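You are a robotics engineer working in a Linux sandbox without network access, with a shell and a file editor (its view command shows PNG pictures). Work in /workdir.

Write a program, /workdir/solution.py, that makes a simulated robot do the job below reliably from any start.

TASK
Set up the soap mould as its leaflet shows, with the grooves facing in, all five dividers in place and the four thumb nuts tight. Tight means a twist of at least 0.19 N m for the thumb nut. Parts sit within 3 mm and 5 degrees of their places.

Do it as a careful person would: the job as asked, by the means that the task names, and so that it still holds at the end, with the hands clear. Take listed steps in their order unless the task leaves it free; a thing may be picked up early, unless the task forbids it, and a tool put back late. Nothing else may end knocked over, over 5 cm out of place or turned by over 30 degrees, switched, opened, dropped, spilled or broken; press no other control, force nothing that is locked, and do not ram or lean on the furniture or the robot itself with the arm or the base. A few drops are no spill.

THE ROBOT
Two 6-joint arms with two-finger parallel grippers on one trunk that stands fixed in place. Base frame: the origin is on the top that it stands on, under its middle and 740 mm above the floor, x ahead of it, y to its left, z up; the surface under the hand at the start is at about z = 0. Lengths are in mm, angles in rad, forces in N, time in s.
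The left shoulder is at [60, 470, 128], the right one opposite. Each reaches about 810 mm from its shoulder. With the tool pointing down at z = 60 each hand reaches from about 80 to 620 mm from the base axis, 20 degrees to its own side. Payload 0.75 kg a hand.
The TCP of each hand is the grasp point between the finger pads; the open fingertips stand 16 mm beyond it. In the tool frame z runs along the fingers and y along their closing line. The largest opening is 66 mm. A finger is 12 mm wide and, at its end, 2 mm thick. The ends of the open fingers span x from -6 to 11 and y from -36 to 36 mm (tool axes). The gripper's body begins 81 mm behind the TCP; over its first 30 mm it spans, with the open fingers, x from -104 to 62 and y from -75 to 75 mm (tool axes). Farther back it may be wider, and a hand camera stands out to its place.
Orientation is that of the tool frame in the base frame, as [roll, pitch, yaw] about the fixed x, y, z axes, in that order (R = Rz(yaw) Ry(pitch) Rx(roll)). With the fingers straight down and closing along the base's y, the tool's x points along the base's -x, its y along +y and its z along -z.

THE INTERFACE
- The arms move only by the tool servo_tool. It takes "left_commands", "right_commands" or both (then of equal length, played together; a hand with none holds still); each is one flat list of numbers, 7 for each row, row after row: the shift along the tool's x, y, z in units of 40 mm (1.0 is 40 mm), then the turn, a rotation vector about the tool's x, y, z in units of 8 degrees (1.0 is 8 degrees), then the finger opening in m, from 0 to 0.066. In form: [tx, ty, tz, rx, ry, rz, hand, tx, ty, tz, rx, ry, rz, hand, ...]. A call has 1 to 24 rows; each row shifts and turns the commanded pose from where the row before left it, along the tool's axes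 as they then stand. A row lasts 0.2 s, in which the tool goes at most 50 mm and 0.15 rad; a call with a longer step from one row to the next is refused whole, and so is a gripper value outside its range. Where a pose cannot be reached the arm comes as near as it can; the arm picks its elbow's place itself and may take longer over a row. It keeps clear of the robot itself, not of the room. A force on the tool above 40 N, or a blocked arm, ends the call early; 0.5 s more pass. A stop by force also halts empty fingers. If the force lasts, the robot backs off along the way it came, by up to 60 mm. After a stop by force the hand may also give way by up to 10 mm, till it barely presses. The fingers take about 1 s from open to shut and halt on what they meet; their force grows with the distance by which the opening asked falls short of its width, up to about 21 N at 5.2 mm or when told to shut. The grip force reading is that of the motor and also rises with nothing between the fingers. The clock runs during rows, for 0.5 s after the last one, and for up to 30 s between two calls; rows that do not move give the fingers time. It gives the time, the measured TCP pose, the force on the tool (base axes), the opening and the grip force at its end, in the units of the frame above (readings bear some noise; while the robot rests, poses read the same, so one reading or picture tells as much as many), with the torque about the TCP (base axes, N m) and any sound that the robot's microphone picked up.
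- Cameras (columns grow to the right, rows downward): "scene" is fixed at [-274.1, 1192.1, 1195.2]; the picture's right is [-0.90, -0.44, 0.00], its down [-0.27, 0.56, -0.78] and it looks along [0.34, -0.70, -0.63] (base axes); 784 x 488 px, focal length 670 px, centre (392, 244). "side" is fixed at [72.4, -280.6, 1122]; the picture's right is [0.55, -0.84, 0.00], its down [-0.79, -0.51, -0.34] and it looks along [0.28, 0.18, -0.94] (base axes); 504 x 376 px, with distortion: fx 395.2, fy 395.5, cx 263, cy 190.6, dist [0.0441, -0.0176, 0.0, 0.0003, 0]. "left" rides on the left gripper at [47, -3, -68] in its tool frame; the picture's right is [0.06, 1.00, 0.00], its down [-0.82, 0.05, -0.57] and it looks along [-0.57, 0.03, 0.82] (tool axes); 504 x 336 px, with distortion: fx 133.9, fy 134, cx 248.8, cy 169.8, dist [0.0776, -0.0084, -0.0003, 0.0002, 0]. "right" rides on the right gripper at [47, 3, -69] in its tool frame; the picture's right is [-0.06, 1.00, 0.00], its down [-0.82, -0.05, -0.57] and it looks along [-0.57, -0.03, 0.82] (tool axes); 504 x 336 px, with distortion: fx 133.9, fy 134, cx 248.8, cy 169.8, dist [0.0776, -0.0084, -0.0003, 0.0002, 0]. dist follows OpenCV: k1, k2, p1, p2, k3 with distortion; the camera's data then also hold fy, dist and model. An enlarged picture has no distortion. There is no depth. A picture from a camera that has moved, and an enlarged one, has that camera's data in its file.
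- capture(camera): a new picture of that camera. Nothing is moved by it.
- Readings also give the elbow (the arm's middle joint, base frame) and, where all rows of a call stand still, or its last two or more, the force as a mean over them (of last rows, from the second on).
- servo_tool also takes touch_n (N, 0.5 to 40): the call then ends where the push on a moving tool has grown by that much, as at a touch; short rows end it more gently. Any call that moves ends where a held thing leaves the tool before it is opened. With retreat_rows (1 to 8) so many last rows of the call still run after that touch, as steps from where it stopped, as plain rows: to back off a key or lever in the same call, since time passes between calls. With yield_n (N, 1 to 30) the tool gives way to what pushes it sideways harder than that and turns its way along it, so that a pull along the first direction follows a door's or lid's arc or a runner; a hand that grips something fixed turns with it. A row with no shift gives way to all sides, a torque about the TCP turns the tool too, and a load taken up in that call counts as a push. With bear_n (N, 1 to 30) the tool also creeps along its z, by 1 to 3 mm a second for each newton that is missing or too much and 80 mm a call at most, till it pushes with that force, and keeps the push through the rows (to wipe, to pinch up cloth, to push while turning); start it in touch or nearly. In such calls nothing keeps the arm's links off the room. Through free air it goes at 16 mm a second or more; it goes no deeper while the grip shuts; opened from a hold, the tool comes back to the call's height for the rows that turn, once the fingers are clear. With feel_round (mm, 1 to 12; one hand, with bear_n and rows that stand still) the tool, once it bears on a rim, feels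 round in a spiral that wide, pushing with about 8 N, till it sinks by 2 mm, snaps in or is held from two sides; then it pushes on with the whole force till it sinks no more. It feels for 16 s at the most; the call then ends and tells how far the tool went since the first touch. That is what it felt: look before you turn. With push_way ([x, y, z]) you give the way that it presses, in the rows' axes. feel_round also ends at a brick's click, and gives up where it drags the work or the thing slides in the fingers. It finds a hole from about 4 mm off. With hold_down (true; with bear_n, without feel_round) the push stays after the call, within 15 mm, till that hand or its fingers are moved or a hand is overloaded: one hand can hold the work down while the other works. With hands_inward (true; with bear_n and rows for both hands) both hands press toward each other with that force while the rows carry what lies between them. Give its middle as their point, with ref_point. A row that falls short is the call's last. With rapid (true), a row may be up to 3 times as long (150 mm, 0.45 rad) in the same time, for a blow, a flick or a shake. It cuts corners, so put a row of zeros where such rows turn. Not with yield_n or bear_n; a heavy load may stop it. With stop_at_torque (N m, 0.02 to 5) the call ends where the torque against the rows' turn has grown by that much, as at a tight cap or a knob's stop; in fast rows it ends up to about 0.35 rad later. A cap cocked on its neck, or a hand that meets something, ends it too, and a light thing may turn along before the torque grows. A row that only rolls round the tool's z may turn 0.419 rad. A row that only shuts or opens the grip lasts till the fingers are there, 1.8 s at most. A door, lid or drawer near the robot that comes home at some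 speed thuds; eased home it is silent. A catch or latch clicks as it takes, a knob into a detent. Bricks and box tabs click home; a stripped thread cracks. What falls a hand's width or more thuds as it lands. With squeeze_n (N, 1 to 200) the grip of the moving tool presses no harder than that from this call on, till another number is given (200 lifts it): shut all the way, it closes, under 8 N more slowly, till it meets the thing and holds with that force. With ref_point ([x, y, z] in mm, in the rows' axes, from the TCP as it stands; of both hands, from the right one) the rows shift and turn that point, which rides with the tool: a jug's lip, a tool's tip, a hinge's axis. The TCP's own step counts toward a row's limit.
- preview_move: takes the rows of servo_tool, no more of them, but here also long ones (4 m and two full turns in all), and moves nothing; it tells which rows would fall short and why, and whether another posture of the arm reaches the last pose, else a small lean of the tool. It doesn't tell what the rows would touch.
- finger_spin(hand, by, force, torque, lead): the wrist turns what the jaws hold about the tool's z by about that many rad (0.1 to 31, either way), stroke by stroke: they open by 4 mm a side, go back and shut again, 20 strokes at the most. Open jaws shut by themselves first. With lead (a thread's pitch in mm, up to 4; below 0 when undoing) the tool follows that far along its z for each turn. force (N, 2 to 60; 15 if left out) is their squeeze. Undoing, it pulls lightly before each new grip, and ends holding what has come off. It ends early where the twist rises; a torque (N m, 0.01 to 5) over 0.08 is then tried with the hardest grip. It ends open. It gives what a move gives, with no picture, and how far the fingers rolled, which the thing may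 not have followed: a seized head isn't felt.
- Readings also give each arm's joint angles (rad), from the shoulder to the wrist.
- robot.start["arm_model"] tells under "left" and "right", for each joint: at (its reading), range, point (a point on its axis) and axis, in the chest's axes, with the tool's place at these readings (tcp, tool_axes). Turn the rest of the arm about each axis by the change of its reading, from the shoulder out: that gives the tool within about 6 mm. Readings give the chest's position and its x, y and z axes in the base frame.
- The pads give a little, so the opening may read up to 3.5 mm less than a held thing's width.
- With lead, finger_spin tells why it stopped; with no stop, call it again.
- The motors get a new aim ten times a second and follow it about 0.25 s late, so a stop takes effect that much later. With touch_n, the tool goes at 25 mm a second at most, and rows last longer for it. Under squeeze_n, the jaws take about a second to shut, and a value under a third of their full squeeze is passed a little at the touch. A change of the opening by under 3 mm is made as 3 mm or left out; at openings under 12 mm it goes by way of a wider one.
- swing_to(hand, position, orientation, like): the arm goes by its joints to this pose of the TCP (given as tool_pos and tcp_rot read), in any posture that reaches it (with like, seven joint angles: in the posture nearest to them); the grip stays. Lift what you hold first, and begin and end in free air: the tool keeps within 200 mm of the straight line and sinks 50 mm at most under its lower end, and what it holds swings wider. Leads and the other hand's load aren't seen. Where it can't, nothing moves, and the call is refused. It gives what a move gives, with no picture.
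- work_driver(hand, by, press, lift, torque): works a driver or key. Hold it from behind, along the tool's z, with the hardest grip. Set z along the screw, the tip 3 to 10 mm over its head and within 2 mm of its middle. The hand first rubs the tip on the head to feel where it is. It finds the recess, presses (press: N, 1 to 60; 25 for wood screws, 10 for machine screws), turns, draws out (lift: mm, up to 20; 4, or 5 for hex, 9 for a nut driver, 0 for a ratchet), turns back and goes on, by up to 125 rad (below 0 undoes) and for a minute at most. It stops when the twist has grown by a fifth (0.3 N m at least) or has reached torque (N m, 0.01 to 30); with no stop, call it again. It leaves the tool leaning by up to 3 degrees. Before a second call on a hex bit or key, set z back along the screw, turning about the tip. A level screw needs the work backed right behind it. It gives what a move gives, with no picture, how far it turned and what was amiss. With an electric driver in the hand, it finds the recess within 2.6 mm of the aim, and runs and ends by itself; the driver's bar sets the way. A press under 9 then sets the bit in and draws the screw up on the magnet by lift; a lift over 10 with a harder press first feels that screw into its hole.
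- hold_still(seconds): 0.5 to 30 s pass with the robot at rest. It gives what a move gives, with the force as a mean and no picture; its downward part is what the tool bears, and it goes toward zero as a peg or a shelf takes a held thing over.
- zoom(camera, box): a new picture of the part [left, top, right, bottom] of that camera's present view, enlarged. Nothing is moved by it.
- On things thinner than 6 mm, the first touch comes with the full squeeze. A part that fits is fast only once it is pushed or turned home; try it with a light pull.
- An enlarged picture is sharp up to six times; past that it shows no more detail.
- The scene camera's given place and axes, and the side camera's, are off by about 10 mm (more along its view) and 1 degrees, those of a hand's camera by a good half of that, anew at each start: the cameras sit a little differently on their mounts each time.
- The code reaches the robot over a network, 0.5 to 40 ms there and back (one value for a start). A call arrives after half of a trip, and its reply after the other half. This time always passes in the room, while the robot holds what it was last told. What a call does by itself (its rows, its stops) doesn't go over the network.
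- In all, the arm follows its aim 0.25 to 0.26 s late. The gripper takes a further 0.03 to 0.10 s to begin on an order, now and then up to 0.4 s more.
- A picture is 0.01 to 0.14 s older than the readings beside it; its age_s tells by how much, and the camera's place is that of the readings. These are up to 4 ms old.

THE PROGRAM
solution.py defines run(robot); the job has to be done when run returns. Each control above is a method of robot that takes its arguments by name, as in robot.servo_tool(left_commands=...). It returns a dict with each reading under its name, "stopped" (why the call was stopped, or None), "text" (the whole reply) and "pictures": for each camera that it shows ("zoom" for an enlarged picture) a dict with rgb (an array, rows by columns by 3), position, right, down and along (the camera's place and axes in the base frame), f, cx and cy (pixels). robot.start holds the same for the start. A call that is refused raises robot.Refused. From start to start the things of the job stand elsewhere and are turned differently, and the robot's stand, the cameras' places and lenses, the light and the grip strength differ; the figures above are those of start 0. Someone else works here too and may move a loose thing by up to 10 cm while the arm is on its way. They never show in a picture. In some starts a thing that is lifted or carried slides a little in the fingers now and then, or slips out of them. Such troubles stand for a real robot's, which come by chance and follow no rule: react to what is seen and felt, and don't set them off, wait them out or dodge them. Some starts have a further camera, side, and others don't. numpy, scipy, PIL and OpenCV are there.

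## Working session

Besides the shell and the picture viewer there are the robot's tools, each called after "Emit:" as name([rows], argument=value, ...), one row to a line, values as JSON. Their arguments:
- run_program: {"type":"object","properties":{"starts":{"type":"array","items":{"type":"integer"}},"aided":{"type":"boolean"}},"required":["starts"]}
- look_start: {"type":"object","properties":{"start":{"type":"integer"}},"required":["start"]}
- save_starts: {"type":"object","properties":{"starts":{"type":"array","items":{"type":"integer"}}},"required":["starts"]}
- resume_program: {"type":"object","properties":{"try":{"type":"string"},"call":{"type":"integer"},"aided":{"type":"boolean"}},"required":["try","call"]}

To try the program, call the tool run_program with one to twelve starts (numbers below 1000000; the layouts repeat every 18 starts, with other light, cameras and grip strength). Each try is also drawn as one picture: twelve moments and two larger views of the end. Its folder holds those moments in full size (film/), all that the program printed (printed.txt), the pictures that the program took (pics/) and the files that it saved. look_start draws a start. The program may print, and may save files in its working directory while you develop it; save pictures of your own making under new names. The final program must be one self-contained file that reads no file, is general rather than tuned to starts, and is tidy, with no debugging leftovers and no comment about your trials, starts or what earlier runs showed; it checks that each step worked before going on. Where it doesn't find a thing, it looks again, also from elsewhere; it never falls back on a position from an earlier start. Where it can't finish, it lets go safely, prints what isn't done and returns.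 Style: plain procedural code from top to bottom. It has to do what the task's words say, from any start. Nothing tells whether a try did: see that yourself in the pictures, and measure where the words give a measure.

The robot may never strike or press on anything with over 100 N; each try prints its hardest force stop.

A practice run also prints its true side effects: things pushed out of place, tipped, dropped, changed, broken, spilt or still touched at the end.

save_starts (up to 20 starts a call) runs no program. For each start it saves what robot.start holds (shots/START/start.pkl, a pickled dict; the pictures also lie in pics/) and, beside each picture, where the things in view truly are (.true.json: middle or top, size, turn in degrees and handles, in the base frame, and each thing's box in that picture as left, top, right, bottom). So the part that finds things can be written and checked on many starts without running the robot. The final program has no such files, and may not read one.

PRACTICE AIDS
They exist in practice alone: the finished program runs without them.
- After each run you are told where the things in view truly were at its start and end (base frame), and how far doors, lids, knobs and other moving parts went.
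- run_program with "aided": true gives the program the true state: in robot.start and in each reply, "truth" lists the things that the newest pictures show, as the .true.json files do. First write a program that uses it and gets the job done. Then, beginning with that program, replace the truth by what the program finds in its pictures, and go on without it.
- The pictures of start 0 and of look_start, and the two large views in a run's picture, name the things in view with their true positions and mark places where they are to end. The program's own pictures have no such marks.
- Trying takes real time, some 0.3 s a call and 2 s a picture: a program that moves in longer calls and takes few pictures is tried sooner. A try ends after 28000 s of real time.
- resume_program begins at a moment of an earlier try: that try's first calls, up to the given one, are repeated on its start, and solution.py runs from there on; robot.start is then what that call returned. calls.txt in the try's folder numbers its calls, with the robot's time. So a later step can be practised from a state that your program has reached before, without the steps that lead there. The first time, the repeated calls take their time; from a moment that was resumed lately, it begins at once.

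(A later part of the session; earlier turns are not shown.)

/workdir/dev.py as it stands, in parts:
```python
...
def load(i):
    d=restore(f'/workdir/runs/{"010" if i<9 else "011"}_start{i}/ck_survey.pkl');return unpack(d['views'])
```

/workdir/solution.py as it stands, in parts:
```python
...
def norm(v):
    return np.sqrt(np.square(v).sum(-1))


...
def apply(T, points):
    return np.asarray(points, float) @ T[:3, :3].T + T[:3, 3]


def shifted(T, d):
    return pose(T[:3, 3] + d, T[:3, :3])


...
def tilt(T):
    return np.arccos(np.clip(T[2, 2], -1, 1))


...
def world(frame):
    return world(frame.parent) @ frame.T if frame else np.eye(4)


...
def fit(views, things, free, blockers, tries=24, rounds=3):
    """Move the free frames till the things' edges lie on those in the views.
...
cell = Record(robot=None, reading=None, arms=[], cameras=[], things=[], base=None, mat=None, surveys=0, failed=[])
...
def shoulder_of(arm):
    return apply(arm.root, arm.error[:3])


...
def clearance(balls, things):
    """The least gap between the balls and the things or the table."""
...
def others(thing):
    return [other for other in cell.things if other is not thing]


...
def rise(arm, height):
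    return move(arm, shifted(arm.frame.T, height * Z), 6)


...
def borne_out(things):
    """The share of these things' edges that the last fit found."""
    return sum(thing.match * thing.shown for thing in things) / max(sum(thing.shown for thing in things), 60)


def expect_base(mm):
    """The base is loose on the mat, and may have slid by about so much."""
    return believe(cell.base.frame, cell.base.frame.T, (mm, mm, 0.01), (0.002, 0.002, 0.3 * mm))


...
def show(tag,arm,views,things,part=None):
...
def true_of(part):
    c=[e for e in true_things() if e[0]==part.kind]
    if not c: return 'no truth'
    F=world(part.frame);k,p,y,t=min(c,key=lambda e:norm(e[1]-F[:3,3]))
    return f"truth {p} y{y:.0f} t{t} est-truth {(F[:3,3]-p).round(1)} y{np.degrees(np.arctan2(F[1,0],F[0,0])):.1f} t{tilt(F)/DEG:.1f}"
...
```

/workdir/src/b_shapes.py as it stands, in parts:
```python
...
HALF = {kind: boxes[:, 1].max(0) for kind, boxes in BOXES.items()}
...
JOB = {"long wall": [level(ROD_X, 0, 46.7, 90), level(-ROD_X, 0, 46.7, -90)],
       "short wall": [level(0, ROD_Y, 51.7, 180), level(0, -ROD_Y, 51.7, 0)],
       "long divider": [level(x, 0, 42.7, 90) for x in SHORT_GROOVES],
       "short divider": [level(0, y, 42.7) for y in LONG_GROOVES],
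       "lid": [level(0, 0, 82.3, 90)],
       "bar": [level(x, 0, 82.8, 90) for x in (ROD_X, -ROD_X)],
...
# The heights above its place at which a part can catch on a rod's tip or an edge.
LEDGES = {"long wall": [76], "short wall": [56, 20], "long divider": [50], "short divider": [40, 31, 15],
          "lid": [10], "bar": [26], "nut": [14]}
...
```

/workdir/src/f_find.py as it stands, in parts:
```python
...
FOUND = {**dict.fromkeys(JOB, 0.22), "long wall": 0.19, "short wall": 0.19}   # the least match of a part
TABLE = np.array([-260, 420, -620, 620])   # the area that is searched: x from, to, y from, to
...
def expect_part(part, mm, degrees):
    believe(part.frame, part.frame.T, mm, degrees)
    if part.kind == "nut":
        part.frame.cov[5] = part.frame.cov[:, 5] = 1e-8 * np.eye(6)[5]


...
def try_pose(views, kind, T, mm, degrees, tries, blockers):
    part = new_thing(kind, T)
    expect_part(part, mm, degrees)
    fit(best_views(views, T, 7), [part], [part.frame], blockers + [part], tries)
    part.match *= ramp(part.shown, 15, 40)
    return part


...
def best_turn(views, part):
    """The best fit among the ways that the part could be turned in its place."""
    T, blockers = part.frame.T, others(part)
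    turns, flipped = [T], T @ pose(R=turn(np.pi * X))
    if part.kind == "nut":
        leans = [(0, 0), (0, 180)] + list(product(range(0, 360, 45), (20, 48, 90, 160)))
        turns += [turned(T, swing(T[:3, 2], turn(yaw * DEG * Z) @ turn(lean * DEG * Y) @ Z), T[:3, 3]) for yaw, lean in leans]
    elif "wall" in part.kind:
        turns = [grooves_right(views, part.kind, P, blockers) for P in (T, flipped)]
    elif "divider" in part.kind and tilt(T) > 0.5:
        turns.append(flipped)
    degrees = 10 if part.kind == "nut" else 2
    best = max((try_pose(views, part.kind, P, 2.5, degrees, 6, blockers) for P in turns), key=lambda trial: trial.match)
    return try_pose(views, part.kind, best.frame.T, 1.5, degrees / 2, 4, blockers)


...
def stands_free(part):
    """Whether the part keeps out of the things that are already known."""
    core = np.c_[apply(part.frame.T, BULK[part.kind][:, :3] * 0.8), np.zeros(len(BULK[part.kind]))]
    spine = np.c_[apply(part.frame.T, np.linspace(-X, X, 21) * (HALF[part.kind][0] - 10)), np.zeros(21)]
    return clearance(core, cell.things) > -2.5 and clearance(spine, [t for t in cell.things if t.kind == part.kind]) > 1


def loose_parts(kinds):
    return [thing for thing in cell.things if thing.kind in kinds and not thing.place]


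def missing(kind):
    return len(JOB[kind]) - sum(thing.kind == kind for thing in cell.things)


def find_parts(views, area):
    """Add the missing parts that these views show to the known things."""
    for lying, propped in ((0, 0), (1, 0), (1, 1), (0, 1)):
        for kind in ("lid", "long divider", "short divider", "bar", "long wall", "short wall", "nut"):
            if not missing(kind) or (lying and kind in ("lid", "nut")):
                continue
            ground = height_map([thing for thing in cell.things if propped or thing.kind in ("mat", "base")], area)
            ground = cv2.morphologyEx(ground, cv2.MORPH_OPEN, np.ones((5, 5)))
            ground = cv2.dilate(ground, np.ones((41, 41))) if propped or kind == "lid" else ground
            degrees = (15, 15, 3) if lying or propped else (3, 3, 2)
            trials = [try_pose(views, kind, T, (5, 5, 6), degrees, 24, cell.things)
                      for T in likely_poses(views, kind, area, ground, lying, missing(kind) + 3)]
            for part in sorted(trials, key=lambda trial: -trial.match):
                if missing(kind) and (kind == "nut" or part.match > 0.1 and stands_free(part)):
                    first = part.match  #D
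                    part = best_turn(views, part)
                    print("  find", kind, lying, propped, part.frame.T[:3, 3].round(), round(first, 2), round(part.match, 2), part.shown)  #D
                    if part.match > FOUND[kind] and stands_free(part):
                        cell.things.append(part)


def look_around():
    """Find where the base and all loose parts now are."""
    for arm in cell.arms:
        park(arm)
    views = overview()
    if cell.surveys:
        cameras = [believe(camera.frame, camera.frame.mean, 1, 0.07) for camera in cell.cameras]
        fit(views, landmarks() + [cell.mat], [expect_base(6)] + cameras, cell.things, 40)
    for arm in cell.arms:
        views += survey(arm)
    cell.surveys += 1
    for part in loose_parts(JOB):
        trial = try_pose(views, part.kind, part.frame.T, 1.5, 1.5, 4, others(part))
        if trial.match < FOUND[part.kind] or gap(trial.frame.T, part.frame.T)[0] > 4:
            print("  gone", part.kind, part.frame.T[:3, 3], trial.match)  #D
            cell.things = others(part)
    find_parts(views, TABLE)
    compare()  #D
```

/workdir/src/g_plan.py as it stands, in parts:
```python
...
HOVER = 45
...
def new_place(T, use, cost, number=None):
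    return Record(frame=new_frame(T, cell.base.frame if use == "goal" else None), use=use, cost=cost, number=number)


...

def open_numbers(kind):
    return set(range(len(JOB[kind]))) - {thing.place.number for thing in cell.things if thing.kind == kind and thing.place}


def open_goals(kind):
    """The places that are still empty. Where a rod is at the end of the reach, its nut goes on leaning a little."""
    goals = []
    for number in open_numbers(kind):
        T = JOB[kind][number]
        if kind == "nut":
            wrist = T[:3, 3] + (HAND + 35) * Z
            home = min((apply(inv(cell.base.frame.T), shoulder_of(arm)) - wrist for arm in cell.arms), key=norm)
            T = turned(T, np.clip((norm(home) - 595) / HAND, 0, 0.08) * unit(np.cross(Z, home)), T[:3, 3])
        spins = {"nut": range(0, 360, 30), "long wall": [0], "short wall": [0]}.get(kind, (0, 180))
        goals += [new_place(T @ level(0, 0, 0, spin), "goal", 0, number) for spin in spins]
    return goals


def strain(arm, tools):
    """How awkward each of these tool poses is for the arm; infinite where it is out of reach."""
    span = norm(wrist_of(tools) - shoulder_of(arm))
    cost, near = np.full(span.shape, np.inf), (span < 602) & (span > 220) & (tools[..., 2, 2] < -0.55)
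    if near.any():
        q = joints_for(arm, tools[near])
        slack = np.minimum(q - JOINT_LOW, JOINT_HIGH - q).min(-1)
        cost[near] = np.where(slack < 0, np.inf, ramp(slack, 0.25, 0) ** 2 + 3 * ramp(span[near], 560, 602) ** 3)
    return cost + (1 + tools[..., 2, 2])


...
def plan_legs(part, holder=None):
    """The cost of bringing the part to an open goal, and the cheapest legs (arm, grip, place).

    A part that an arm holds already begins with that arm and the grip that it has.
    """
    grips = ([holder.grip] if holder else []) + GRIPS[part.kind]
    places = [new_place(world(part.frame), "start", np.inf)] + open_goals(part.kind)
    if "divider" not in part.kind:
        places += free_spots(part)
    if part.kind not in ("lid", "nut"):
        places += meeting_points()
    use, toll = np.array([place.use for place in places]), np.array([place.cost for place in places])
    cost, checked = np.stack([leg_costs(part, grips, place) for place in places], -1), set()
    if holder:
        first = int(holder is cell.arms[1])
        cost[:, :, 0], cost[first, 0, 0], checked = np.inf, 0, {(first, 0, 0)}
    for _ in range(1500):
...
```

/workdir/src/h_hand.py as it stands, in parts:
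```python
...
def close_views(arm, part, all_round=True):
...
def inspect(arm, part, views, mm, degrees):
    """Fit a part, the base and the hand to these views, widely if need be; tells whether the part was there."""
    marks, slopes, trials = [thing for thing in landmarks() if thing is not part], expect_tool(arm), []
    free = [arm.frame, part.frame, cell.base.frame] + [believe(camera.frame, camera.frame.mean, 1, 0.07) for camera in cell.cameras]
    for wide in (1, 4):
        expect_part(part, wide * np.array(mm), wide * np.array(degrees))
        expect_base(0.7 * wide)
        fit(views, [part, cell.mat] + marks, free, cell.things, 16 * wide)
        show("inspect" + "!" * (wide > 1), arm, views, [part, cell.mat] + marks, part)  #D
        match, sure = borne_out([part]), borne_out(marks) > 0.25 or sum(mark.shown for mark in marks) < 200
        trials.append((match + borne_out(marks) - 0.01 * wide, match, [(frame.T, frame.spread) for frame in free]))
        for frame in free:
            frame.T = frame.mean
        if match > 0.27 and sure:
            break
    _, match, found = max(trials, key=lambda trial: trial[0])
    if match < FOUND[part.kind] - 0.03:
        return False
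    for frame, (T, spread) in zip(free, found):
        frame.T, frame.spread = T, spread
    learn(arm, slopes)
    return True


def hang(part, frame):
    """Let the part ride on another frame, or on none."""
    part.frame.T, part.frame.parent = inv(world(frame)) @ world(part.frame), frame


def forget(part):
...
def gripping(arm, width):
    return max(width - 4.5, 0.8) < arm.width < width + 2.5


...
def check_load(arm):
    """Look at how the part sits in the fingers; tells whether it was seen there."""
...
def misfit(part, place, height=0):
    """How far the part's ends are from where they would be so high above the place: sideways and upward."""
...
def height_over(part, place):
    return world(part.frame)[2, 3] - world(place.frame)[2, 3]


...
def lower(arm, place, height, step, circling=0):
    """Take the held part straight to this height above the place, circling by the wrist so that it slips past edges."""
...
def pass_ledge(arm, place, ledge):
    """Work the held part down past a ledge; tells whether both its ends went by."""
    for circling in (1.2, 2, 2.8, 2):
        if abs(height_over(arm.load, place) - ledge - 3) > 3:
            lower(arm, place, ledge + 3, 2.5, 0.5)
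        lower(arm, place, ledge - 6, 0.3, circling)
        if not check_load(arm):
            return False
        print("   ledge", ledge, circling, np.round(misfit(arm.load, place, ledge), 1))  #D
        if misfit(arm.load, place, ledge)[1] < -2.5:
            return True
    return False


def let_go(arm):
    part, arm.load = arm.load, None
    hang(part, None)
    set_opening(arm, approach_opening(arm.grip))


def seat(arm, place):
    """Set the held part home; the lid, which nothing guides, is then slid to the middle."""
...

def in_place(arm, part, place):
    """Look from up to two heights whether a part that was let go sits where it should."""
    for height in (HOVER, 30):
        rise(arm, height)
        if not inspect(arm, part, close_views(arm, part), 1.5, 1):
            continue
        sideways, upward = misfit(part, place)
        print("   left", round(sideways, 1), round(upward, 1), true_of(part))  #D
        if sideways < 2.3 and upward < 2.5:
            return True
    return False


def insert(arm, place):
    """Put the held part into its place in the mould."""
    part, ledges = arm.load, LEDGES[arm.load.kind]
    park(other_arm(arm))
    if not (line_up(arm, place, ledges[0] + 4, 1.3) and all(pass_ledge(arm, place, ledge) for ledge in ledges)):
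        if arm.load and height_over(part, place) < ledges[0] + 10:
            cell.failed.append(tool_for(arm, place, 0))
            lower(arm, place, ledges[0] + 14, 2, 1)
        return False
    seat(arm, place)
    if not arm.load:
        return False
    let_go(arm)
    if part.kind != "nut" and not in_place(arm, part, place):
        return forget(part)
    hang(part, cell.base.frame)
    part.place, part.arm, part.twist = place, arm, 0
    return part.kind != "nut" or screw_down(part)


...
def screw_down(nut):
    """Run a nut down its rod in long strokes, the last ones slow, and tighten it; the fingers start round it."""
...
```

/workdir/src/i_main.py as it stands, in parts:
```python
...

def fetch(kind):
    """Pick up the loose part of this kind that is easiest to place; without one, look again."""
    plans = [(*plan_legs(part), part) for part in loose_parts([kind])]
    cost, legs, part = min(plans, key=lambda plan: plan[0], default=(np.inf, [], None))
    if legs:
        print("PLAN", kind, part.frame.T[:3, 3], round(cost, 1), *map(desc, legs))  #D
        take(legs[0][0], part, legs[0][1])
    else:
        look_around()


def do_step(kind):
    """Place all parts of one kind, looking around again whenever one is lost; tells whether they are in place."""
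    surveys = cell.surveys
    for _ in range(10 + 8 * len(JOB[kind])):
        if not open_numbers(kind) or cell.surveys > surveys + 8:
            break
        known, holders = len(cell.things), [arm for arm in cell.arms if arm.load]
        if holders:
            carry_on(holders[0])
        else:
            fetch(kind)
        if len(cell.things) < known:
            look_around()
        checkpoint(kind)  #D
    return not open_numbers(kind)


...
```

```bash
cd /workdir && ls runs/021_start25 | grep -v ck_; ls runs/021_start25/film; tail -5 runs/021_start25/calls.txt | cut -c1-300; cat runs/021_start25/printed.txt | head; python - <<'E'
import json
d=json.load(open('/workdir/shots/0/pics/000_scene.true.json'))
print(d.keys())
for t in d['things'][:30]: print(t)
E
```

```text
calls.txt
film
film.png
log.txt
o
pics
printed.txt
solution.py
00_0s.png
01_57s.png
02_99s.png
03_199s.png
04_311s.png
05_485s.png
06_673s.png
07_928s.png
08_1145s.png
09_1412s.png
10_1657s.png
11_1947s.png
1598 1941.1 s zoom
1599 1941.2 s zoom
1600 1941.2 s zoom
1601 1941.2 s zoom
1602 1947.0 s servo_tool
dict_keys(['time_s', 'things'])
{'name': 'long mould wall', 'centre': [460.0, -105.0, 30.0], 'size': [244.0, 16.0, 40.0], 'yaw': -90.0, 'tilt': 0, 'foot_top_z': [10.0, 50.0], 'box': [325, 230, 355, 271]}
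{'name': 'short mould wall', 'centre': [226.0, -274.0, 35.0], 'size': [166.0, 16.0, 50.0], 'yaw': -174.0, 'tilt': 0, 'foot_top_z': [10.0, 60.0], 'box': [421, 212, 479, 240]}
{'name': 'long divider', 'centre': [460.0, -405.0, 26.0], 'size': [222.0, 4.0, 32.0], 'yaw': -90.0, 'tilt': 0, 'foot_top_z': [10.0, 42.0], 'box': [378, 165, 409, 209]}
{'name': 'clamp bar', 'centre': [441.0, 156.0, 16.0], 'size': [244.0, 16.0, 12.0], 'yaw': -87.0, 'tilt': 0, 'foot_top_z': [10.0, 22.0], 'box': [279, 272, 331, 338]}
{'name': 'long mould wall', 'centre': [518.0, -105.0, 30.0], 'size': [244.0, 16.0, 40.0], 'yaw': 90.0, 'tilt': 0, 'foot_top_z': [10.0, 50.0], 'box': [306, 222, 347, 265]}
{'name': 'short mould wall', 'centre': [236.0, -576.0, 8.0], 'size': [166.0, 16.0, 50.0], 'yaw': -175.0, 'tilt': 90, 'foot_top_z': [0.0, 16.0], 'box': [455, 170, 508, 191]}
{'name': 'long divider', 'centre': [518.0, -405.0, 26.0], 'size': [222.0, 4.0, 32.0], 'yaw': -90.0, 'tilt': 0, 'foot_top_z': [10.0, 42.0], 'box': [371, 160, 393, 192]}
{'name': 'clamp bar', 'centre': [379.0, 307.0, 16.0], 'size': [244.0, 16.0, 12.0], 'yaw': 89.0, 'tilt': 0, 'foot_top_z': [10.0, 22.0], 'box': [263, 316, 326, 392]}
{'name': 'short divider', 'centre': [310.0, -395.0, 26.0], 'size': [144.0, 4.0, 32.0], 'yaw': 0.0, 'tilt': 0, 'foot_top_z': [10.0, 42.0], 'box': [416, 189, 461, 210]}
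{'name': 'short divider', 'centre': [310.0, -447.0, 26.0], 'size': [144.0, 4.0, 32.0], 'yaw': 0.0, 'tilt': 0, 'foot_top_z': [10.0, 42.0], 'box': [422, 181, 467, 201]}
{'name': 'short divider', 'centre': [310.0, -499.0, 26.0], 'size': [144.0, 4.0, 32.0], 'yaw': 0.0, 'tilt': 0, 'foot_top_z': [10.0, 42.0], 'box': [429, 173, 473, 193]}
{'name': 'mould lid', 'centre': [260.0, 225.0, 32.0], 'size': [210.0, 166.0, 43.0], 'yaw': 88.0, 'tilt': 0, 'foot_top_z': [10.0, 53.0], 'box': [303, 303, 409, 389]}
{'name': 'thumb nut', 'centre': [519.0, 295.0, 18.0], 'size': [26.0, 26.0, 16.0], 'yaw': 31.0, 'tilt': 0, 'foot_top_z': [10.0, 26.0], 'box': [243, 323, 254, 334]}
{'name': 'thumb nut', 'centre': [308.0, 71.0, 18.0], 'size': [26.0, 26.0, 16.0], 'yaw': -155.0, 'tilt': 0, 'foot_top_z': [10.0, 26.0]}
{'name': 'thumb nut', 'centre': [233.0, 78.0, 18.0], 'size': [26.0, 26.0, 16.0], 'yaw': -133.0, 'tilt': 0, 'foot_top_z': [10.0, 26.0], 'box': [391, 302, 400, 313]}
{'name': 'thumb nut', 'centre': [518.0, 54.0, 18.0], 'size': [26.0, 26.0, 16.0], 'yaw': 85.0, 'tilt': 0, 'foot_top_z': [10.0, 26.0], 'box': [296, 265, 306, 274]}
```

View /workdir/runs/021_start25/film.png

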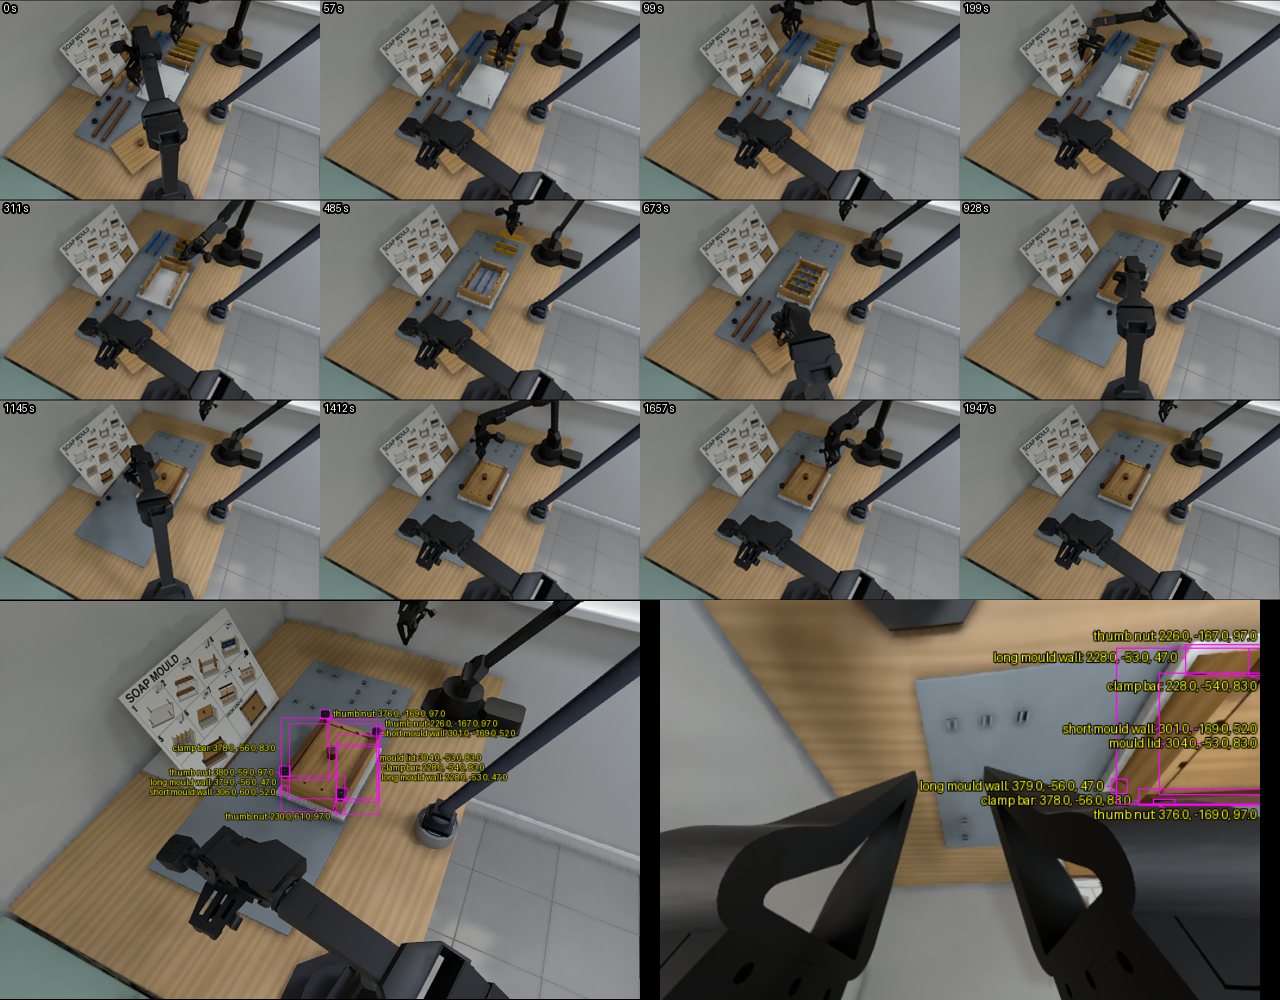

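```bash
cd /workdir && grep -n -A48 "PLAN lid" runs/021_start21/log.txt | grep -v -E "find|grooves|hand |travel" | cut -c1-230 | head -70; for s in 18 19 20 22 23 24 25 26; do grep -A14 "PLAN lid" runs/021_start$s/log.txt | grep -E "PLAN|at grip|closed|inspect lid" | cut -c1-170 | sed -n '1p;4,6p'; done
```

```text
555:PLAN lid [-25.72 372.93  31.93] 0.1 l[x0 l8]>goal(-1,-11,82 y91 t0)
558-[139 c927] inspect lid:0.41/1006 mat:0.45/158 left d[-0.1  0.7  0.2 -0.2  0.  -0. ] part d[-0.1  0.6  0.2 -0.1 -0.1 -0. ]
559-      move [ 0.9 -0.7  0.4] 0.41
560-[140 c930] inspect lid:0.41/270 mat:0.65/6 left d[-0.   0.1  0.2 -0.   0.  -0. ] part d[ 0.  -0.  -0.   0.1  0.   0. ]
561-      move [0.1 0.9 0.2] 0.38
562-      move [-0.4 -1.6 -1.2] 0.26
563-   at grip [ 1.5 -0.   1.4 -0.2  0.1  0.1] truth [-24. 373.  32.] y-180 t0 est-truth [-1.8  0.5  0.1] y0.5 t0.1
564-   closed 29.0 32.3
565-   STOPPED stopped in row 9 (left hand): the held thing left the tool; the commanded pose is now the measured one [2.0, 1.9, 0.2] [-25.72 378.08 104.04]
566-      move [-0.9  1.4  1.1] 0.5
567-CHECKPOINT lid call 935 t 1091.8 real 2350 cpu 148
568-   LOST lid
589-  missing []
590-CHECKPOINT lid call 979 t 1142.5 real 2408 cpu 156
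591:PLAN lid [-27.85 374.2   30.97] 0.1 l[x0 l8]>goal(-1,-15,82 y91 t0)
593-[149 c985] inspect lid:0.40/1019 mat:0.45/174 left d[-0.1  0.3 -0.1 -0.2  0.1  0. ] part d[-0.3  1.3  1.3 -0.3  0.1  0. ]
594-      move [ 0.8 -1.8 -1.6] 0.61
595-[150 c988] inspect lid:0.39/256 mat:0.48/3 left d[ 0.   0.1  0.1 -0.   0.   0. ] part d[ 0.3 -0.1 -0.1  0.   0.   0.1]
596-      move [-0.2  0.4  0.7] 0.39
597-      move [ 0.9  0.4 -0.4] 0.32
598-   at grip [-0.9 -0.6  0.3  0.2 -0.2  0. ] truth [-26. 375.  32.] y-180 t0 est-truth [-1.8  0.4  0.2] y0.5 t0.1
599-   closed 29.0 32.4
600-      move [-3.   2.5 -1.1] 0.78
601-CHECKPOINT lid call 993 t 1158.4 real 2428 cpu 158
602-[151 c998] inspect lid:0.39/879 mat:0.43/308 base:0.52/63 left d[0.1 0.4 0.2 0.  0.1 0.1] part d[-0.1 -0.   0.1  0.1  0.  -0. ]
603-CARRY lid 0.1 l[x0 l8]>goal(-1,-15,82 y91 t0)
604-   STOPPED stopped in row 22 (left hand): the held thing left the tool; the commanded pose is now the measured one [2.1, -0.8, 1.0] [-17.36 219.49 166.75]
606-   LOST lid
626-  gone bar [-65.35 199.37  16.62] 0.04528526849105958
629-  missing ['bar']
630-CHECKPOINT lid call 1042 t 1224.5 real 2515 cpu 181
631:PLAN lid [-13.4  234.38  43.62] 0.1 l[x0 l8]>goal(-1,-15,82 y-89 t0)
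633-[160 c1049] inspect lid:0.51/966 mat:0.32/291 base:0.11/298 long wall:0.08/149 left d[-0.1 -0.3 -0.1  0.3 -0.1  0.1] part d[-0.4  0.2 -0.6  0.2 -0.1  0. ]
634-      move [ 0.1  0.5 -1.1] 0.38
635-[161 c1052] inspect lid:0.50/286 mat:0.55/25 base:0.15/24 long divider:0.14/24 long divider:0.20/13 short divider:0.20/36 long wall:0.09/25 left d[-0.1  0.1  0.3  0.  -0.  -0.1] part d[-0.1  0.2 -0.3 -0.3 -0.   0. ]
636-      move [ 0.3 -0.1  0.3] 0.43
637-      move [ 0.7 -0.6 -0.1] 0.4
638-   at grip [-0.6  0.7  0.1 -0.4 -0.1  0.1] truth [-12. 235.  43.] y95 t6 est-truth [-1.7 -1.3 -0.2] y94.6 t5.8
639-   closed 29.0 32.9
640-      move [-2.4  2.1 -2.3] 0.56
641-CHECKPOINT lid call 1057 t 1241.4 real 2536 cpu 183
642-[162 c1062] inspect lid:0.43/890 mat:0.42/198 base:0.18/191 long wall:0.09/77 left d[ 0.7 -0.3  0.3  0.1 -0.1 -0. ] part d[ 0.4 -0.   0.2  0.2 -0.1 -0.1]
643-CARRY lid 0.1 l[x-1 l8]>goal(-1,-13,82 y-89 t0)
645-[163 c1069] inspect lid:0.36/862 mat:0.45/350 base:0.25/335 long divider:0.02/12 long divider:0.04/12 short divider:0.01/4 left d[-0.5  1.1 -1.6 -0.1  0.2  0.1] part d[-0.1  0.2 -0.2 -0.2 -0.  -0. ]
646-      move [2.3 1.  0.4] 0.35
647-      move [ 0.2 -0.1 -1.2] 0.38
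648-[164 c1076] inspect lid:0.34/865 mat:0.39/340 base:0.28/395 long divider:0.00/3 left d[ 0.2  0.8  0.7  0.2  0.2 -0.1] part d[-0.2  0.1  0.3 -0.   0.5 -0.3]
649-   line up 0.63 -1.08 truth [ -1. -14.  95.] y-89 t0 est-truth [-1.8 -0.4 -0.2] y-89.5 t0.7
650-      lower 4 [-0.8 -0.7 -2.9] [-1.0, -0.4, -1.3]
651-[165 c1083] inspect lid:0.35/798 mat:0.43/350 base:0.31/469 long wall:0.16/87 left d[ 0.6  0.1  0.1  0.  -0.2  0. ] part d[ 0.2 -0.1 -0.3  0.1 -0.3  0.1]
652-   ledge 10 1.2 [ 2.4 -9.1]
653-      lower -2 [ 0.  -1.8  1.4] [5.9, -8.4, 7.8]
654-[166 c1089] inspect lid:0.39/735 mat:0.43/345 base:0.32/474 long wall:0.14/85 left d[ 0.3  0.5 -0.3  0.1 -0.   0. ] part d[-0.2 -0.1  0.   0.   0.5  0.1]
655-[167 c1095] inspect lid:0.38/736 mat:0.43/348 base:0.31/481 long wall:0.15/86 left d[ 0.2  0.2 -0.1  0.  -0.   0.1] part d[-0.  0.  0. -0.  0.  0.]
656-[168 c1101] inspect lid:0.37/738 mat:0.43/349 base:0.31/484 long wall:0.15/85 left d[ 0.2  0.3 -0.  -0.  -0.  -0.1] part d[ 0.1 -0.1  0.1 -0.3 -0.3 -0. ]
657-[169 c1107] inspect lid:0.38/762 mat:0.43/349 base:0.33/486 long wall:0.16/84 short wall:0.10/195 left d[-0.1  0.3  0.2  0.   0.   0. ] part d[ 0.1 -0.1  0.1 -0.2 -0.4 -0. ]
658-      move [0.7 0.4 0.9] 0.33
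659-[170 c1114] inspect lid:0.42/808 mat:0.45/366 base:0.30/503 long wall:0.15/85 short wall:0.13/244 left d[ 0.3  0.6 -0.1  0.1  0.  -0. ] part d[-0.4 -0.2 -0.  -0.  -0.1 -0. ]
660-   left 0.9 -0.2 truth [ -1. -12.  83.] y-89 t0 est-truth [-1.8 -1.2 -0.9] y-89.3 t0.2
661-CHECKPOINT lid call 1115 t 1280.3 real 2635 cpu 194
662-PLAN bar [147.91 299.29  17.47] 0.0 l[x0 l0]>goal(-77,-14,83 y-89 t0)
664-[171 c1122] inspect bar:0.65/501 mat:0.47/566 base:0.55/128 long wall:0.10/8 left d[ 0.2 -0.6  0.   0.   0.   0. ] part d[ 0.8 -0.5 -1.6 -0.7 -0.4  0. ]
665-      move [-0.9 -1.6 -0.7] 0.33
666-[172 c1125] inspect bar:0.64/231 mat:0.51/58 left d[ 0.2  0.1  0.4  0.   0.  -0. ] part d[ 0.2  0.3 -0.7 -0.   0.1  0. ]
667-      move [-0.1 -1.2  0.6] 0.22
668-      move [-0.4  0.2 -0.1] 0.14
669-   at grip [-0.2  0.4  0.1  0.   0.1  0.1] truth [149. 299.  16.] y-90 t0 est-truth [-0.8  1.3 -0.8] y90.5 t1.6
670-   closed 14.9 32.7
671-      move [-0.1  1.6 -1.5] 0.4
672-CHECKPOINT bar call 1130 t 1297.7 real 2661 cpu 195
PLAN lid [-53.06 330.4   31.2 ] 1.5 l[x0 l24]>goal(-1,1,82 y90 t0)
   at grip [ 0.4  0.3 -0.1 -0.2  0.  -0. ] truth [-53. 330.  32.] y88 t0 est-truth [-0.2  0.3 -1.2] y87.7 t0.2
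   closed 29.0 33.4
[167 c1049] inspect lid:0.35/1024 mat:0.39/360 base:0.22/181 short divider:0.19/30 short divider:0.18/23 short wall:0.12/25 long divider:0.02/23 left d[ 0.3 -0.3  0.9  0.
PLAN lid [-95.66 266.45  31.63] 0.1 l[x0 l0]>goal(-0,3,82 y90 t0)
   at grip [ 0.7 -0.4 -0.7 -0.1 -0.3  0.2] truth [-95. 266.  32.] y81 t0 est-truth [-1.2  1.4 -0.7] y81.1 t0.1
   closed 28.9 32.9
[110 c713] inspect lid:0.41/919 mat:0.45/100 base:0.39/221 short divider:0.16/109 short divider:0.12/63 short wall:0.15/11 left d[-0.6  0.4 -0.1  0.1  0.   0. ] part d[-0
PLAN lid [-101.44  280.26   31.08] 0.1 l[x0 l8]>goal(-0,2,82 y-90 t0)
   at grip [-0.7  1.   0.3  0.  -0.2  0.1] truth [-101.  280.   32.] y-66 t0 est-truth [-0.6  0.1 -0.8] y114.0 t0.2
   closed 28.9 30.8
[116 c802] inspect lid:0.35/956 mat:0.42/311 base:0.45/222 long divider:0.13/22 left d[-0.2 -0.4 -0.3  0.1 -0.   0. ] part d[-0.4 -0.2 -0.2 -0.1 -0.  -0. ]
PLAN lid [-86.68 324.38  31.  ] 1.4 l[x0 l24]>goal(-1,1,82 y-90 t0)
   at grip [ 0.9 -0.8 -0.9 -0.3 -0.  -0. ] truth [-86. 324.  32.] y155 t0 est-truth [-0.9  0.5 -0.9] y154.7 t0.2
   closed 29.1 27.3
[106 c717] inspect lid:0.34/996 mat:0.37/302 base:0.48/197 left d[ 0.6 -0.4  0.2  0.1  0.   0. ] part d[-0.   0.2 -0.1 -0.1  0.2 -0. ]
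PLAN lid [-60.34 379.4   31.55] 1.4 l[x0 l24]>goal(-1,2,82 y90 t0)
   at grip [-0.3 -0.2 -0.1 -0.1 -0.2  0.2] truth [-60. 379.  32.] y123 t0 est-truth [-0.9  0.7 -0.5] y122.6 t0.1
   closed 29.0 32.8
[111 c714] inspect lid:0.32/926 mat:0.41/445 base:0.44/184 long divider:0.01/18 short divider:0.03/13 short divider:0.05/16 short wall:0.17/38 left d[ 0.6 -0.4  0.1  0.2 
PLAN lid [-95.48 289.61  31.2 ] 0.0 l[x0 l0]>goal(-2,4,82 y91 t0)
   at grip [-0.4 -0.3 -0.3 -0.1  0.1  0.1] truth [-95. 289.  32.] y59 t0 est-truth [-0.8  0.3 -1.1] y59.1 t0.2
   closed 29.1 30.5
[110 c751] inspect lid:0.38/903 mat:0.41/109 base:0.50/159 long wall:0.15/69 left d[-0.2  1.1 -0.   0.   0.1 -0. ] part d[ 0.2  0.1  0.4  0.1  0.2 -0.1]
PLAN lid [-51.16 358.26  31.15] 0.6 l[x0 l16]>goal(-1,0,82 y-90 t0)
   at grip [-0.9 -0.2 -0.5 -0.2 -0.3  0.3] truth [-51. 358.  32.] y-114 t0 est-truth [-0.8  0.1 -1. ] y66.0 t0.2
   closed 29.1 24.3
[95 c615] inspect lid:0.38/871 mat:0.36/320 base:0.27/79 short divider:0.00/4 long wall:0.00/7 left d[ 0.2 -0.2 -0.3 -0.1 -0.1 -0.1] part d[ 0.1 -0.  -0.1  0.3 -0.   0.1]
PLAN lid [-54.45 322.44  31.54] 0.0 l[x0 l0]>goal(-4,6,82 y90 t0)
   at grip [-0.5  0.5  0.3 -0.1 -0.1 -0.1] truth [-54. 322.  32.] y-131 t0 est-truth [-0.3  0.5 -0.4] y48.7 t0.2
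   closed 29.3 21.8
[268 c1721] inspect lid:0.39/832 mat:0.46/399 base:0.21/73 long divider:0.04/3 left d[-0.5  0.8 -0.   0.1  0.   0.1] part d[-0.2 -0.2 -0.  -0.2  0.1  0.1]
```

```bash
cd /workdir && for s in 18 19 20 21 22 23 24 25 26; do echo -n "$s: "; grep -B3 -E "find (long|short) wall" runs/021_start$s/log.txt | head -30 | grep -E "grooves" | awk '{printf "%s ", $2}' | cut -c1-150; echo -n "  hover: "; grep -A6 -E "PLAN (long|short) wall" runs/021_start$s/log.txt | grep grooves | awk '{printf "%s ", $2}' | cut -c1-150; done; grep -h -m1 -B1 -A3 "hold_still" runs/021_start25/calls.txt | head
```

```text
18: 27.42 -27.42 -18.76 18.76 -11.28 11.28 -8.57 8.57 
  hover: 4.72 -4.72 6.27 -6.27 4.39 -4.39 1.44 -1.44 
19: 21.53 -21.53 -16.93 16.93 12.47 -12.47 -14.64 14.64 
  hover: 7.62 -7.62 8.6 -8.6 6.55 -6.55 5.02 -5.02 4.53 -4.53 
20: -19.76 19.76 -18.13 18.13 -14.27 14.27 -12.94 12.94 
  hover: 7.37 -7.37 8.1 -8.1 5.92 -5.92 5.04 -5.04 4.22 -4.22 4.03 -4.03 
21: 19.01 -19.01 -17.83 17.83 14.55 -14.55 0.02 -0.02 -3.01 3.01 20.07 -20.07 
  hover: 3.11 -3.11 6.11 -6.11 8.26 -8.26 3.16 -3.16 8.22 -8.22 3.12 -3.12 6.04 -6.04 10.67 -10.67 
22: 29.5 -29.5 -18.26 18.26 10.86 -10.86 -10.13 10.13 
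  hover: 5.72 -5.72 11.44 -11.44 5.64 -5.64 6.14 -6.14 
23: 32.23 -32.23 -18.23 18.23 12.99 -12.99 -13.63 13.63 
  hover: 5.89 -5.89 11.7 -11.7 6.3 -6.3 4.27 -4.27 
24: 20.62 -20.62 -18.52 18.52 14.44 -14.44 -16.45 16.45 
  hover: 8.42 -8.42 7.87 -7.87 8.49 -8.49 5.41 -5.41 4.13 -4.13 
25: 26.07 -26.07 -17.8 17.8 13.73 -13.73 -14.72 14.72 
  hover: 5.18 -5.18 8.7 -8.7 5.69 -5.69 4.46 -4.46 
26: 22.04 -22.04 -19.12 19.12 19.01 -19.01 -16.13 16.13 -0.23 0.23 
  hover: 3.05 -3.05 11.47 -11.47 9.12 -9.12 5.03 -5.03 2.45 -2.45 2.28 -2.28 5.24 -5.24 4.6 -4.6 
94 156.1 s servo_tool
95 157.2 s hold_still
96 157.2 s zoom
97 157.2 s zoom
98 157.2 s zoom
```

```bash
cd /workdir && python - <<'E'
import re
def sub(f,a,b):
    s=open(f).read(); assert s.count(a)==1,(f,a,s.count(a)); open(f,'w').write(s.replace(a,b))
sub('src/b_shapes.py','"short wall": [56, 20]','"short wall": [56, 40, 20]')

# finder
sub('src/f_find.py','''    """The best fit among the ways that the part could be turned in its place."""
    T, blockers = part.frame.T, others(part)''','''    """The best fit among the ways that the part could be turned in its place; one that stands is seldom overturned."""
    T, blockers = part.frame.T, others(part)''')
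sub('src/f_find.py','''    best = max((try_pose(views, part.kind, P, 2.5, degrees, 6, blockers) for P in turns), key=lambda trial: trial.match)
''','''    trials = [try_pose(views, part.kind, P, 2.5, degrees, 6, blockers) for P in turns]
    trials[0].match += 0.07 * (abs(T[2, 2]) > 0.9 and part.kind != "nut")
    print("      turns", [round(t.match, 2) for t in trials[:4]])  #D
    best = max(trials, key=lambda trial: trial.match)
''')
sub('src/f_find.py','''def find_parts(views, area):
    """Add the missing parts that these views show to the known things."""
    for lying, propped in''','''def open_numbers(kind):
    return set(range(len(JOB[kind]))) - {thing.place.number for thing in cell.things if thing.kind == kind and thing.place}


def find_in_mould(views, kind):
    """Add the missing parts of this kind that sit in their places, or on the ledges above them."""
    for number in open_numbers(kind) if missing(kind) else ():
        goal = cell.base.frame.T @ JOB[kind][number]
        trials = [try_pose(views, kind, shifted(goal, height * Z), (1.5, 1.5, 3), 2, 8, cell.things) for height in [0] + LEDGES[kind]]
        part = max(trials, key=lambda trial: trial.match)
        print("  in mould", kind, number, [round(t.match, 2) for t in trials], (part.frame.T[:3, 3] - goal[:3, 3]).round(1))  #D
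        if missing(kind) and part.match > FOUND[kind] + 0.05 and stands_free(part):
            cell.things.append(best_turn(views, part))


def find_parts(views, area):
    """Add the missing parts that these views show to the known things."""
    for lying, propped in''')
sub('src/f_find.py','''def look_around():
    """Find where the base and all loose parts now are."""''','''def look_around(kind=None):
    """Find where the base and all loose parts now are; those of this kind may be in the mould."""''')
sub('src/f_find.py','''    find_parts(views, TABLE)
''','''    if kind:
        find_in_mould(views, kind)
    find_parts(views, TABLE)
''')
sub('src/g_plan.py','''def open_numbers(kind):
    return set(range(len(JOB[kind]))) - {thing.place.number for thing in cell.things if thing.kind == kind and thing.place}


''','')
sub('src/g_plan.py','''def strain(arm, tools):''','''def way_is_clear(part, place):
    """Whether no other loose part lies in this place or above it."""
    spine = apply(world(place.frame), np.linspace(-X, X, 21) * HALF[part.kind][0])
    balls = np.array([(x, y, z + height, 3) for x, y, z in spine for height in range(0, LEDGES[part.kind][0], 8)])
    return clearance(balls, [other for other in loose_parts(JOB) if other is not part]) > 0


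def strain(arm, tools):''')
sub('src/g_plan.py','''    places = [new_place(world(part.frame), "start", np.inf)] + open_goals(part.kind)
''','''    places = [new_place(world(part.frame), "start", np.inf)]
    places += [goal for goal in open_goals(part.kind) if way_is_clear(part, goal)]
''')

# inspect
sub('src/h_hand.py','''    for wide in (1, 4):
        expect_part(part, wide * np.array(mm), wide * np.array(degrees))
        expect_base(0.7 * wide)
        fit(views, [part, cell.mat] + marks, free, cell.things, 16 * wide)
        show("inspect" + "!" * (wide > 1), arm, views, [part, cell.mat] + marks, part)  #D
        match, sure = borne_out([part]), borne_out(marks) > 0.25 or sum(mark.shown for mark in marks) < 200
        trials.append((match + borne_out(marks) - 0.01 * wide, match, [(frame.T, frame.spread) for frame in free]))
        for frame in free:
            frame.T = frame.mean
        if match > 0.27 and sure:
            break
    _, match, found = max(trials, key=lambda trial: trial[0])
    if match < FOUND[part.kind] - 0.03:
        return False''','''    part_seen = base_seen = True
    for tries in (16, 64):
        expect_part(part, *(np.multiply(spread, 1 if part_seen else 4) for spread in (mm, degrees)))
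        expect_base(0.5 if base_seen else 3)
        fit(views, [part, cell.mat] + marks, free, cell.things, tries)
        show("inspect" + "P" * (not part_seen) + "B" * (not base_seen), arm, views, [part, cell.mat] + marks, part)  #D
        match = borne_out([part])
        trials.append((match + borne_out(marks) - 0.03 * len(trials), match, [(frame.T, frame.spread) for frame in free]))
        for frame in free:
            frame.T = frame.mean
        part_seen, base_seen = match > 0.27, borne_out(marks) > 0.25 or sum(mark.shown for mark in marks) < 300
        if part_seen and base_seen:
            break
    _, match, found = max(trials, key=lambda trial: trial[0])
    if match < (0.11 if part is arm.load and gripping(arm, arm.grip.width) else FOUND[part.kind] - 0.03):
        return False''')

# ledges
sub('src/h_hand.py','''    """Work the held part down past a ledge; tells whether both its ends went by."""
    for circling in (1.2, 2, 2.8, 2):
        if abs(height_over(arm.load, place) - ledge - 3) > 3:
            lower(arm, place, ledge + 3, 2.5, 0.5)
        lower(arm, place, ledge - 6, 0.3, circling)
        if not check_load(arm):
            return False
        print("   ledge", ledge, circling, np.round(misfit(arm.load, place, ledge), 1))  #D
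        if misfit(arm.load, place, ledge)[1] < -2.5:
            return True
    return False
''','''    """Work the held part down past a ledge, and whatever catches it above that; tells whether both its ends went by."""
    catch = ledge
    for circling in (1.2, 2, 2.8, 2):
        if abs(height_over(arm.load, place) - catch - 3) > 3 or circling > 1.2:
            lower(arm, place, catch + 3, 2.5, 0.5)
        lower(arm, place, catch - 6, 0.3, circling)
        if not check_load(arm):
            return False
        print("   ledge", ledge, catch, circling, np.round(misfit(arm.load, place, ledge), 1))  #D
        upper_end, middle = misfit(arm.load, place)[1], height_over(arm.load, place)
        if upper_end < ledge - 2.5:
            return True
        catch = middle if middle > max(ledge + 5, catch - 2.5) else ledge
    return False
''')

sub('src/h_hand.py','''def in_place(arm, part, place):
    """Look from up to two heights whether a part that was let go sits where it should."""
    for height in (HOVER, 30):
        rise(arm, height)
        if not inspect(arm, part, close_views(arm, part), 1.5, 1):
            continue
        sideways, upward = misfit(part, place)
        print("   left", round(sideways, 1), round(upward, 1), true_of(part))  #D
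        if sideways < 2.3 and upward < 2.5:
            return True
    return False
''','''def sits_in(part, place):
    """Whether the part is down in this place; there, rods and grooves hold all but the lid to it."""
    sideways, upward = misfit(part, place)
    print("   left", round(sideways, 1), round(upward, 1), true_of(part)) if sideways < 20 else 0  #D
    return (sideways < (2.3 if part.kind == "lid" else 6) and upward < {"bar": 8, "nut": 10}.get(part.kind, 3.5)
            and tilt(world(part.frame)) < 0.25)


def count_as_placed(part, place, arm):
    hang(part, cell.base.frame)
    if part.kind != "nut":
        off = np.clip(part.frame.T[:3, 3] - place.frame.T[:3, 3], -1.5, 1.5) * (0.6, 0.6, 0)
        part.frame.T = shifted(place.frame.T, off)
    part.place, part.arm, part.twist = place, arm, 0


def check_placed(arm, part, place):
    """Look from up to two heights whether a part that was let go sits where it should."""
    for height in (HOVER, 30):
        rise(arm, height)
        seen = inspect(arm, part, close_views(arm, part), 1.5, 1)
        if seen and sits_in(part, place):
            return count_as_placed(part, place, arm)
    forget(part)
''')
sub('src/h_hand.py','''    let_go(arm)
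    if part.kind != "nut" and not in_place(arm, part, place):
        return forget(part)
    hang(part, cell.base.frame)
    part.place, part.arm, part.twist = place, arm, 0
    return part.kind != "nut" or screw_down(part)
''','''    let_go(arm)
    if part.kind == "nut":
        count_as_placed(part, place, arm)
        screw_down(part)
    else:
        check_placed(arm, part, place)
''')
sub('src/h_hand.py','''            lower(arm, place, ledges[0] + 14, 2, 1)
        return False
    seat(arm, place)
    if not arm.load:
        return False
''','''            lower(arm, place, ledges[0] + 14, 2, 1)
        return
    seat(arm, place)
    if not arm.load:
        return
''')

# main
sub('src/i_main.py','''    else:
        look_around()


def do_step''','''    else:
        look_again(kind)


def do_step''')
sub('src/i_main.py','''def fetch(kind):''','''def look_again(kind):
    """Look around, and count the parts of this kind that turn out to sit in their places."""
    look_around(kind)
    for part in loose_parts([kind]):
        for place in open_goals(kind):
            if not part.place and sits_in(part, place):
                count_as_placed(part, place, min(cell.arms, key=lambda arm: norm(shoulder_of(arm) - part.frame.T[:3, 3])))


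def fetch(kind):''')
sub('src/i_main.py','''        if len(cell.things) < known:
            look_around()''','''        if len(cell.things) < known and not any(arm.load for arm in cell.arms):
            look_again(kind)''')
sub('src/i_main.py','''            look_around()
            do_step("nut")''','''            look_again("nut")
            do_step("nut")''')
E
grep -n "moment" src/*.py | head; cat > /tmp/t.py <<'E'
def run(robot):
    r=robot.servo_tool(left_commands=[0,0,0,0,0,0.3,0.05]+[0,0,0,0,0,0,0.05]*5)
    print(r['text']); print(list(r))
    for k in range(10):
        r=robot.hold_still(seconds=1.5); print(r['left_moment'], r['left_wrist_force'],r['left_joint angles'][-1])
    print(r['text'])
    for k in range(10):
        r=robot.hold_still(seconds=0.5); print(r['left_moment'], r['left_wrist_force'])
    for k in range(10):
        r=robot.servo_tool(left_commands=[0,0,0,0,0,0.25,0.05]+[0,0,0,0,0,0,0.05]*5); print('s5',r['left_moment'], r['left_wrist_force'])
    for k in range(10):
        r=robot.servo_tool(left_commands=[0,0,0,0,0,0.25,0.05]+[0,0,0,0,0,0,0.05]); print('s1',r['left_moment'], r['left_wrist_force'])
E
cp /tmp/t.py solution.py
```

```text
src/h_hand.py:304:    return -np.dot(cell.reading[arm.name + "_moment"], read_pose(cell.reading, arm.name)[:3, 2])
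```

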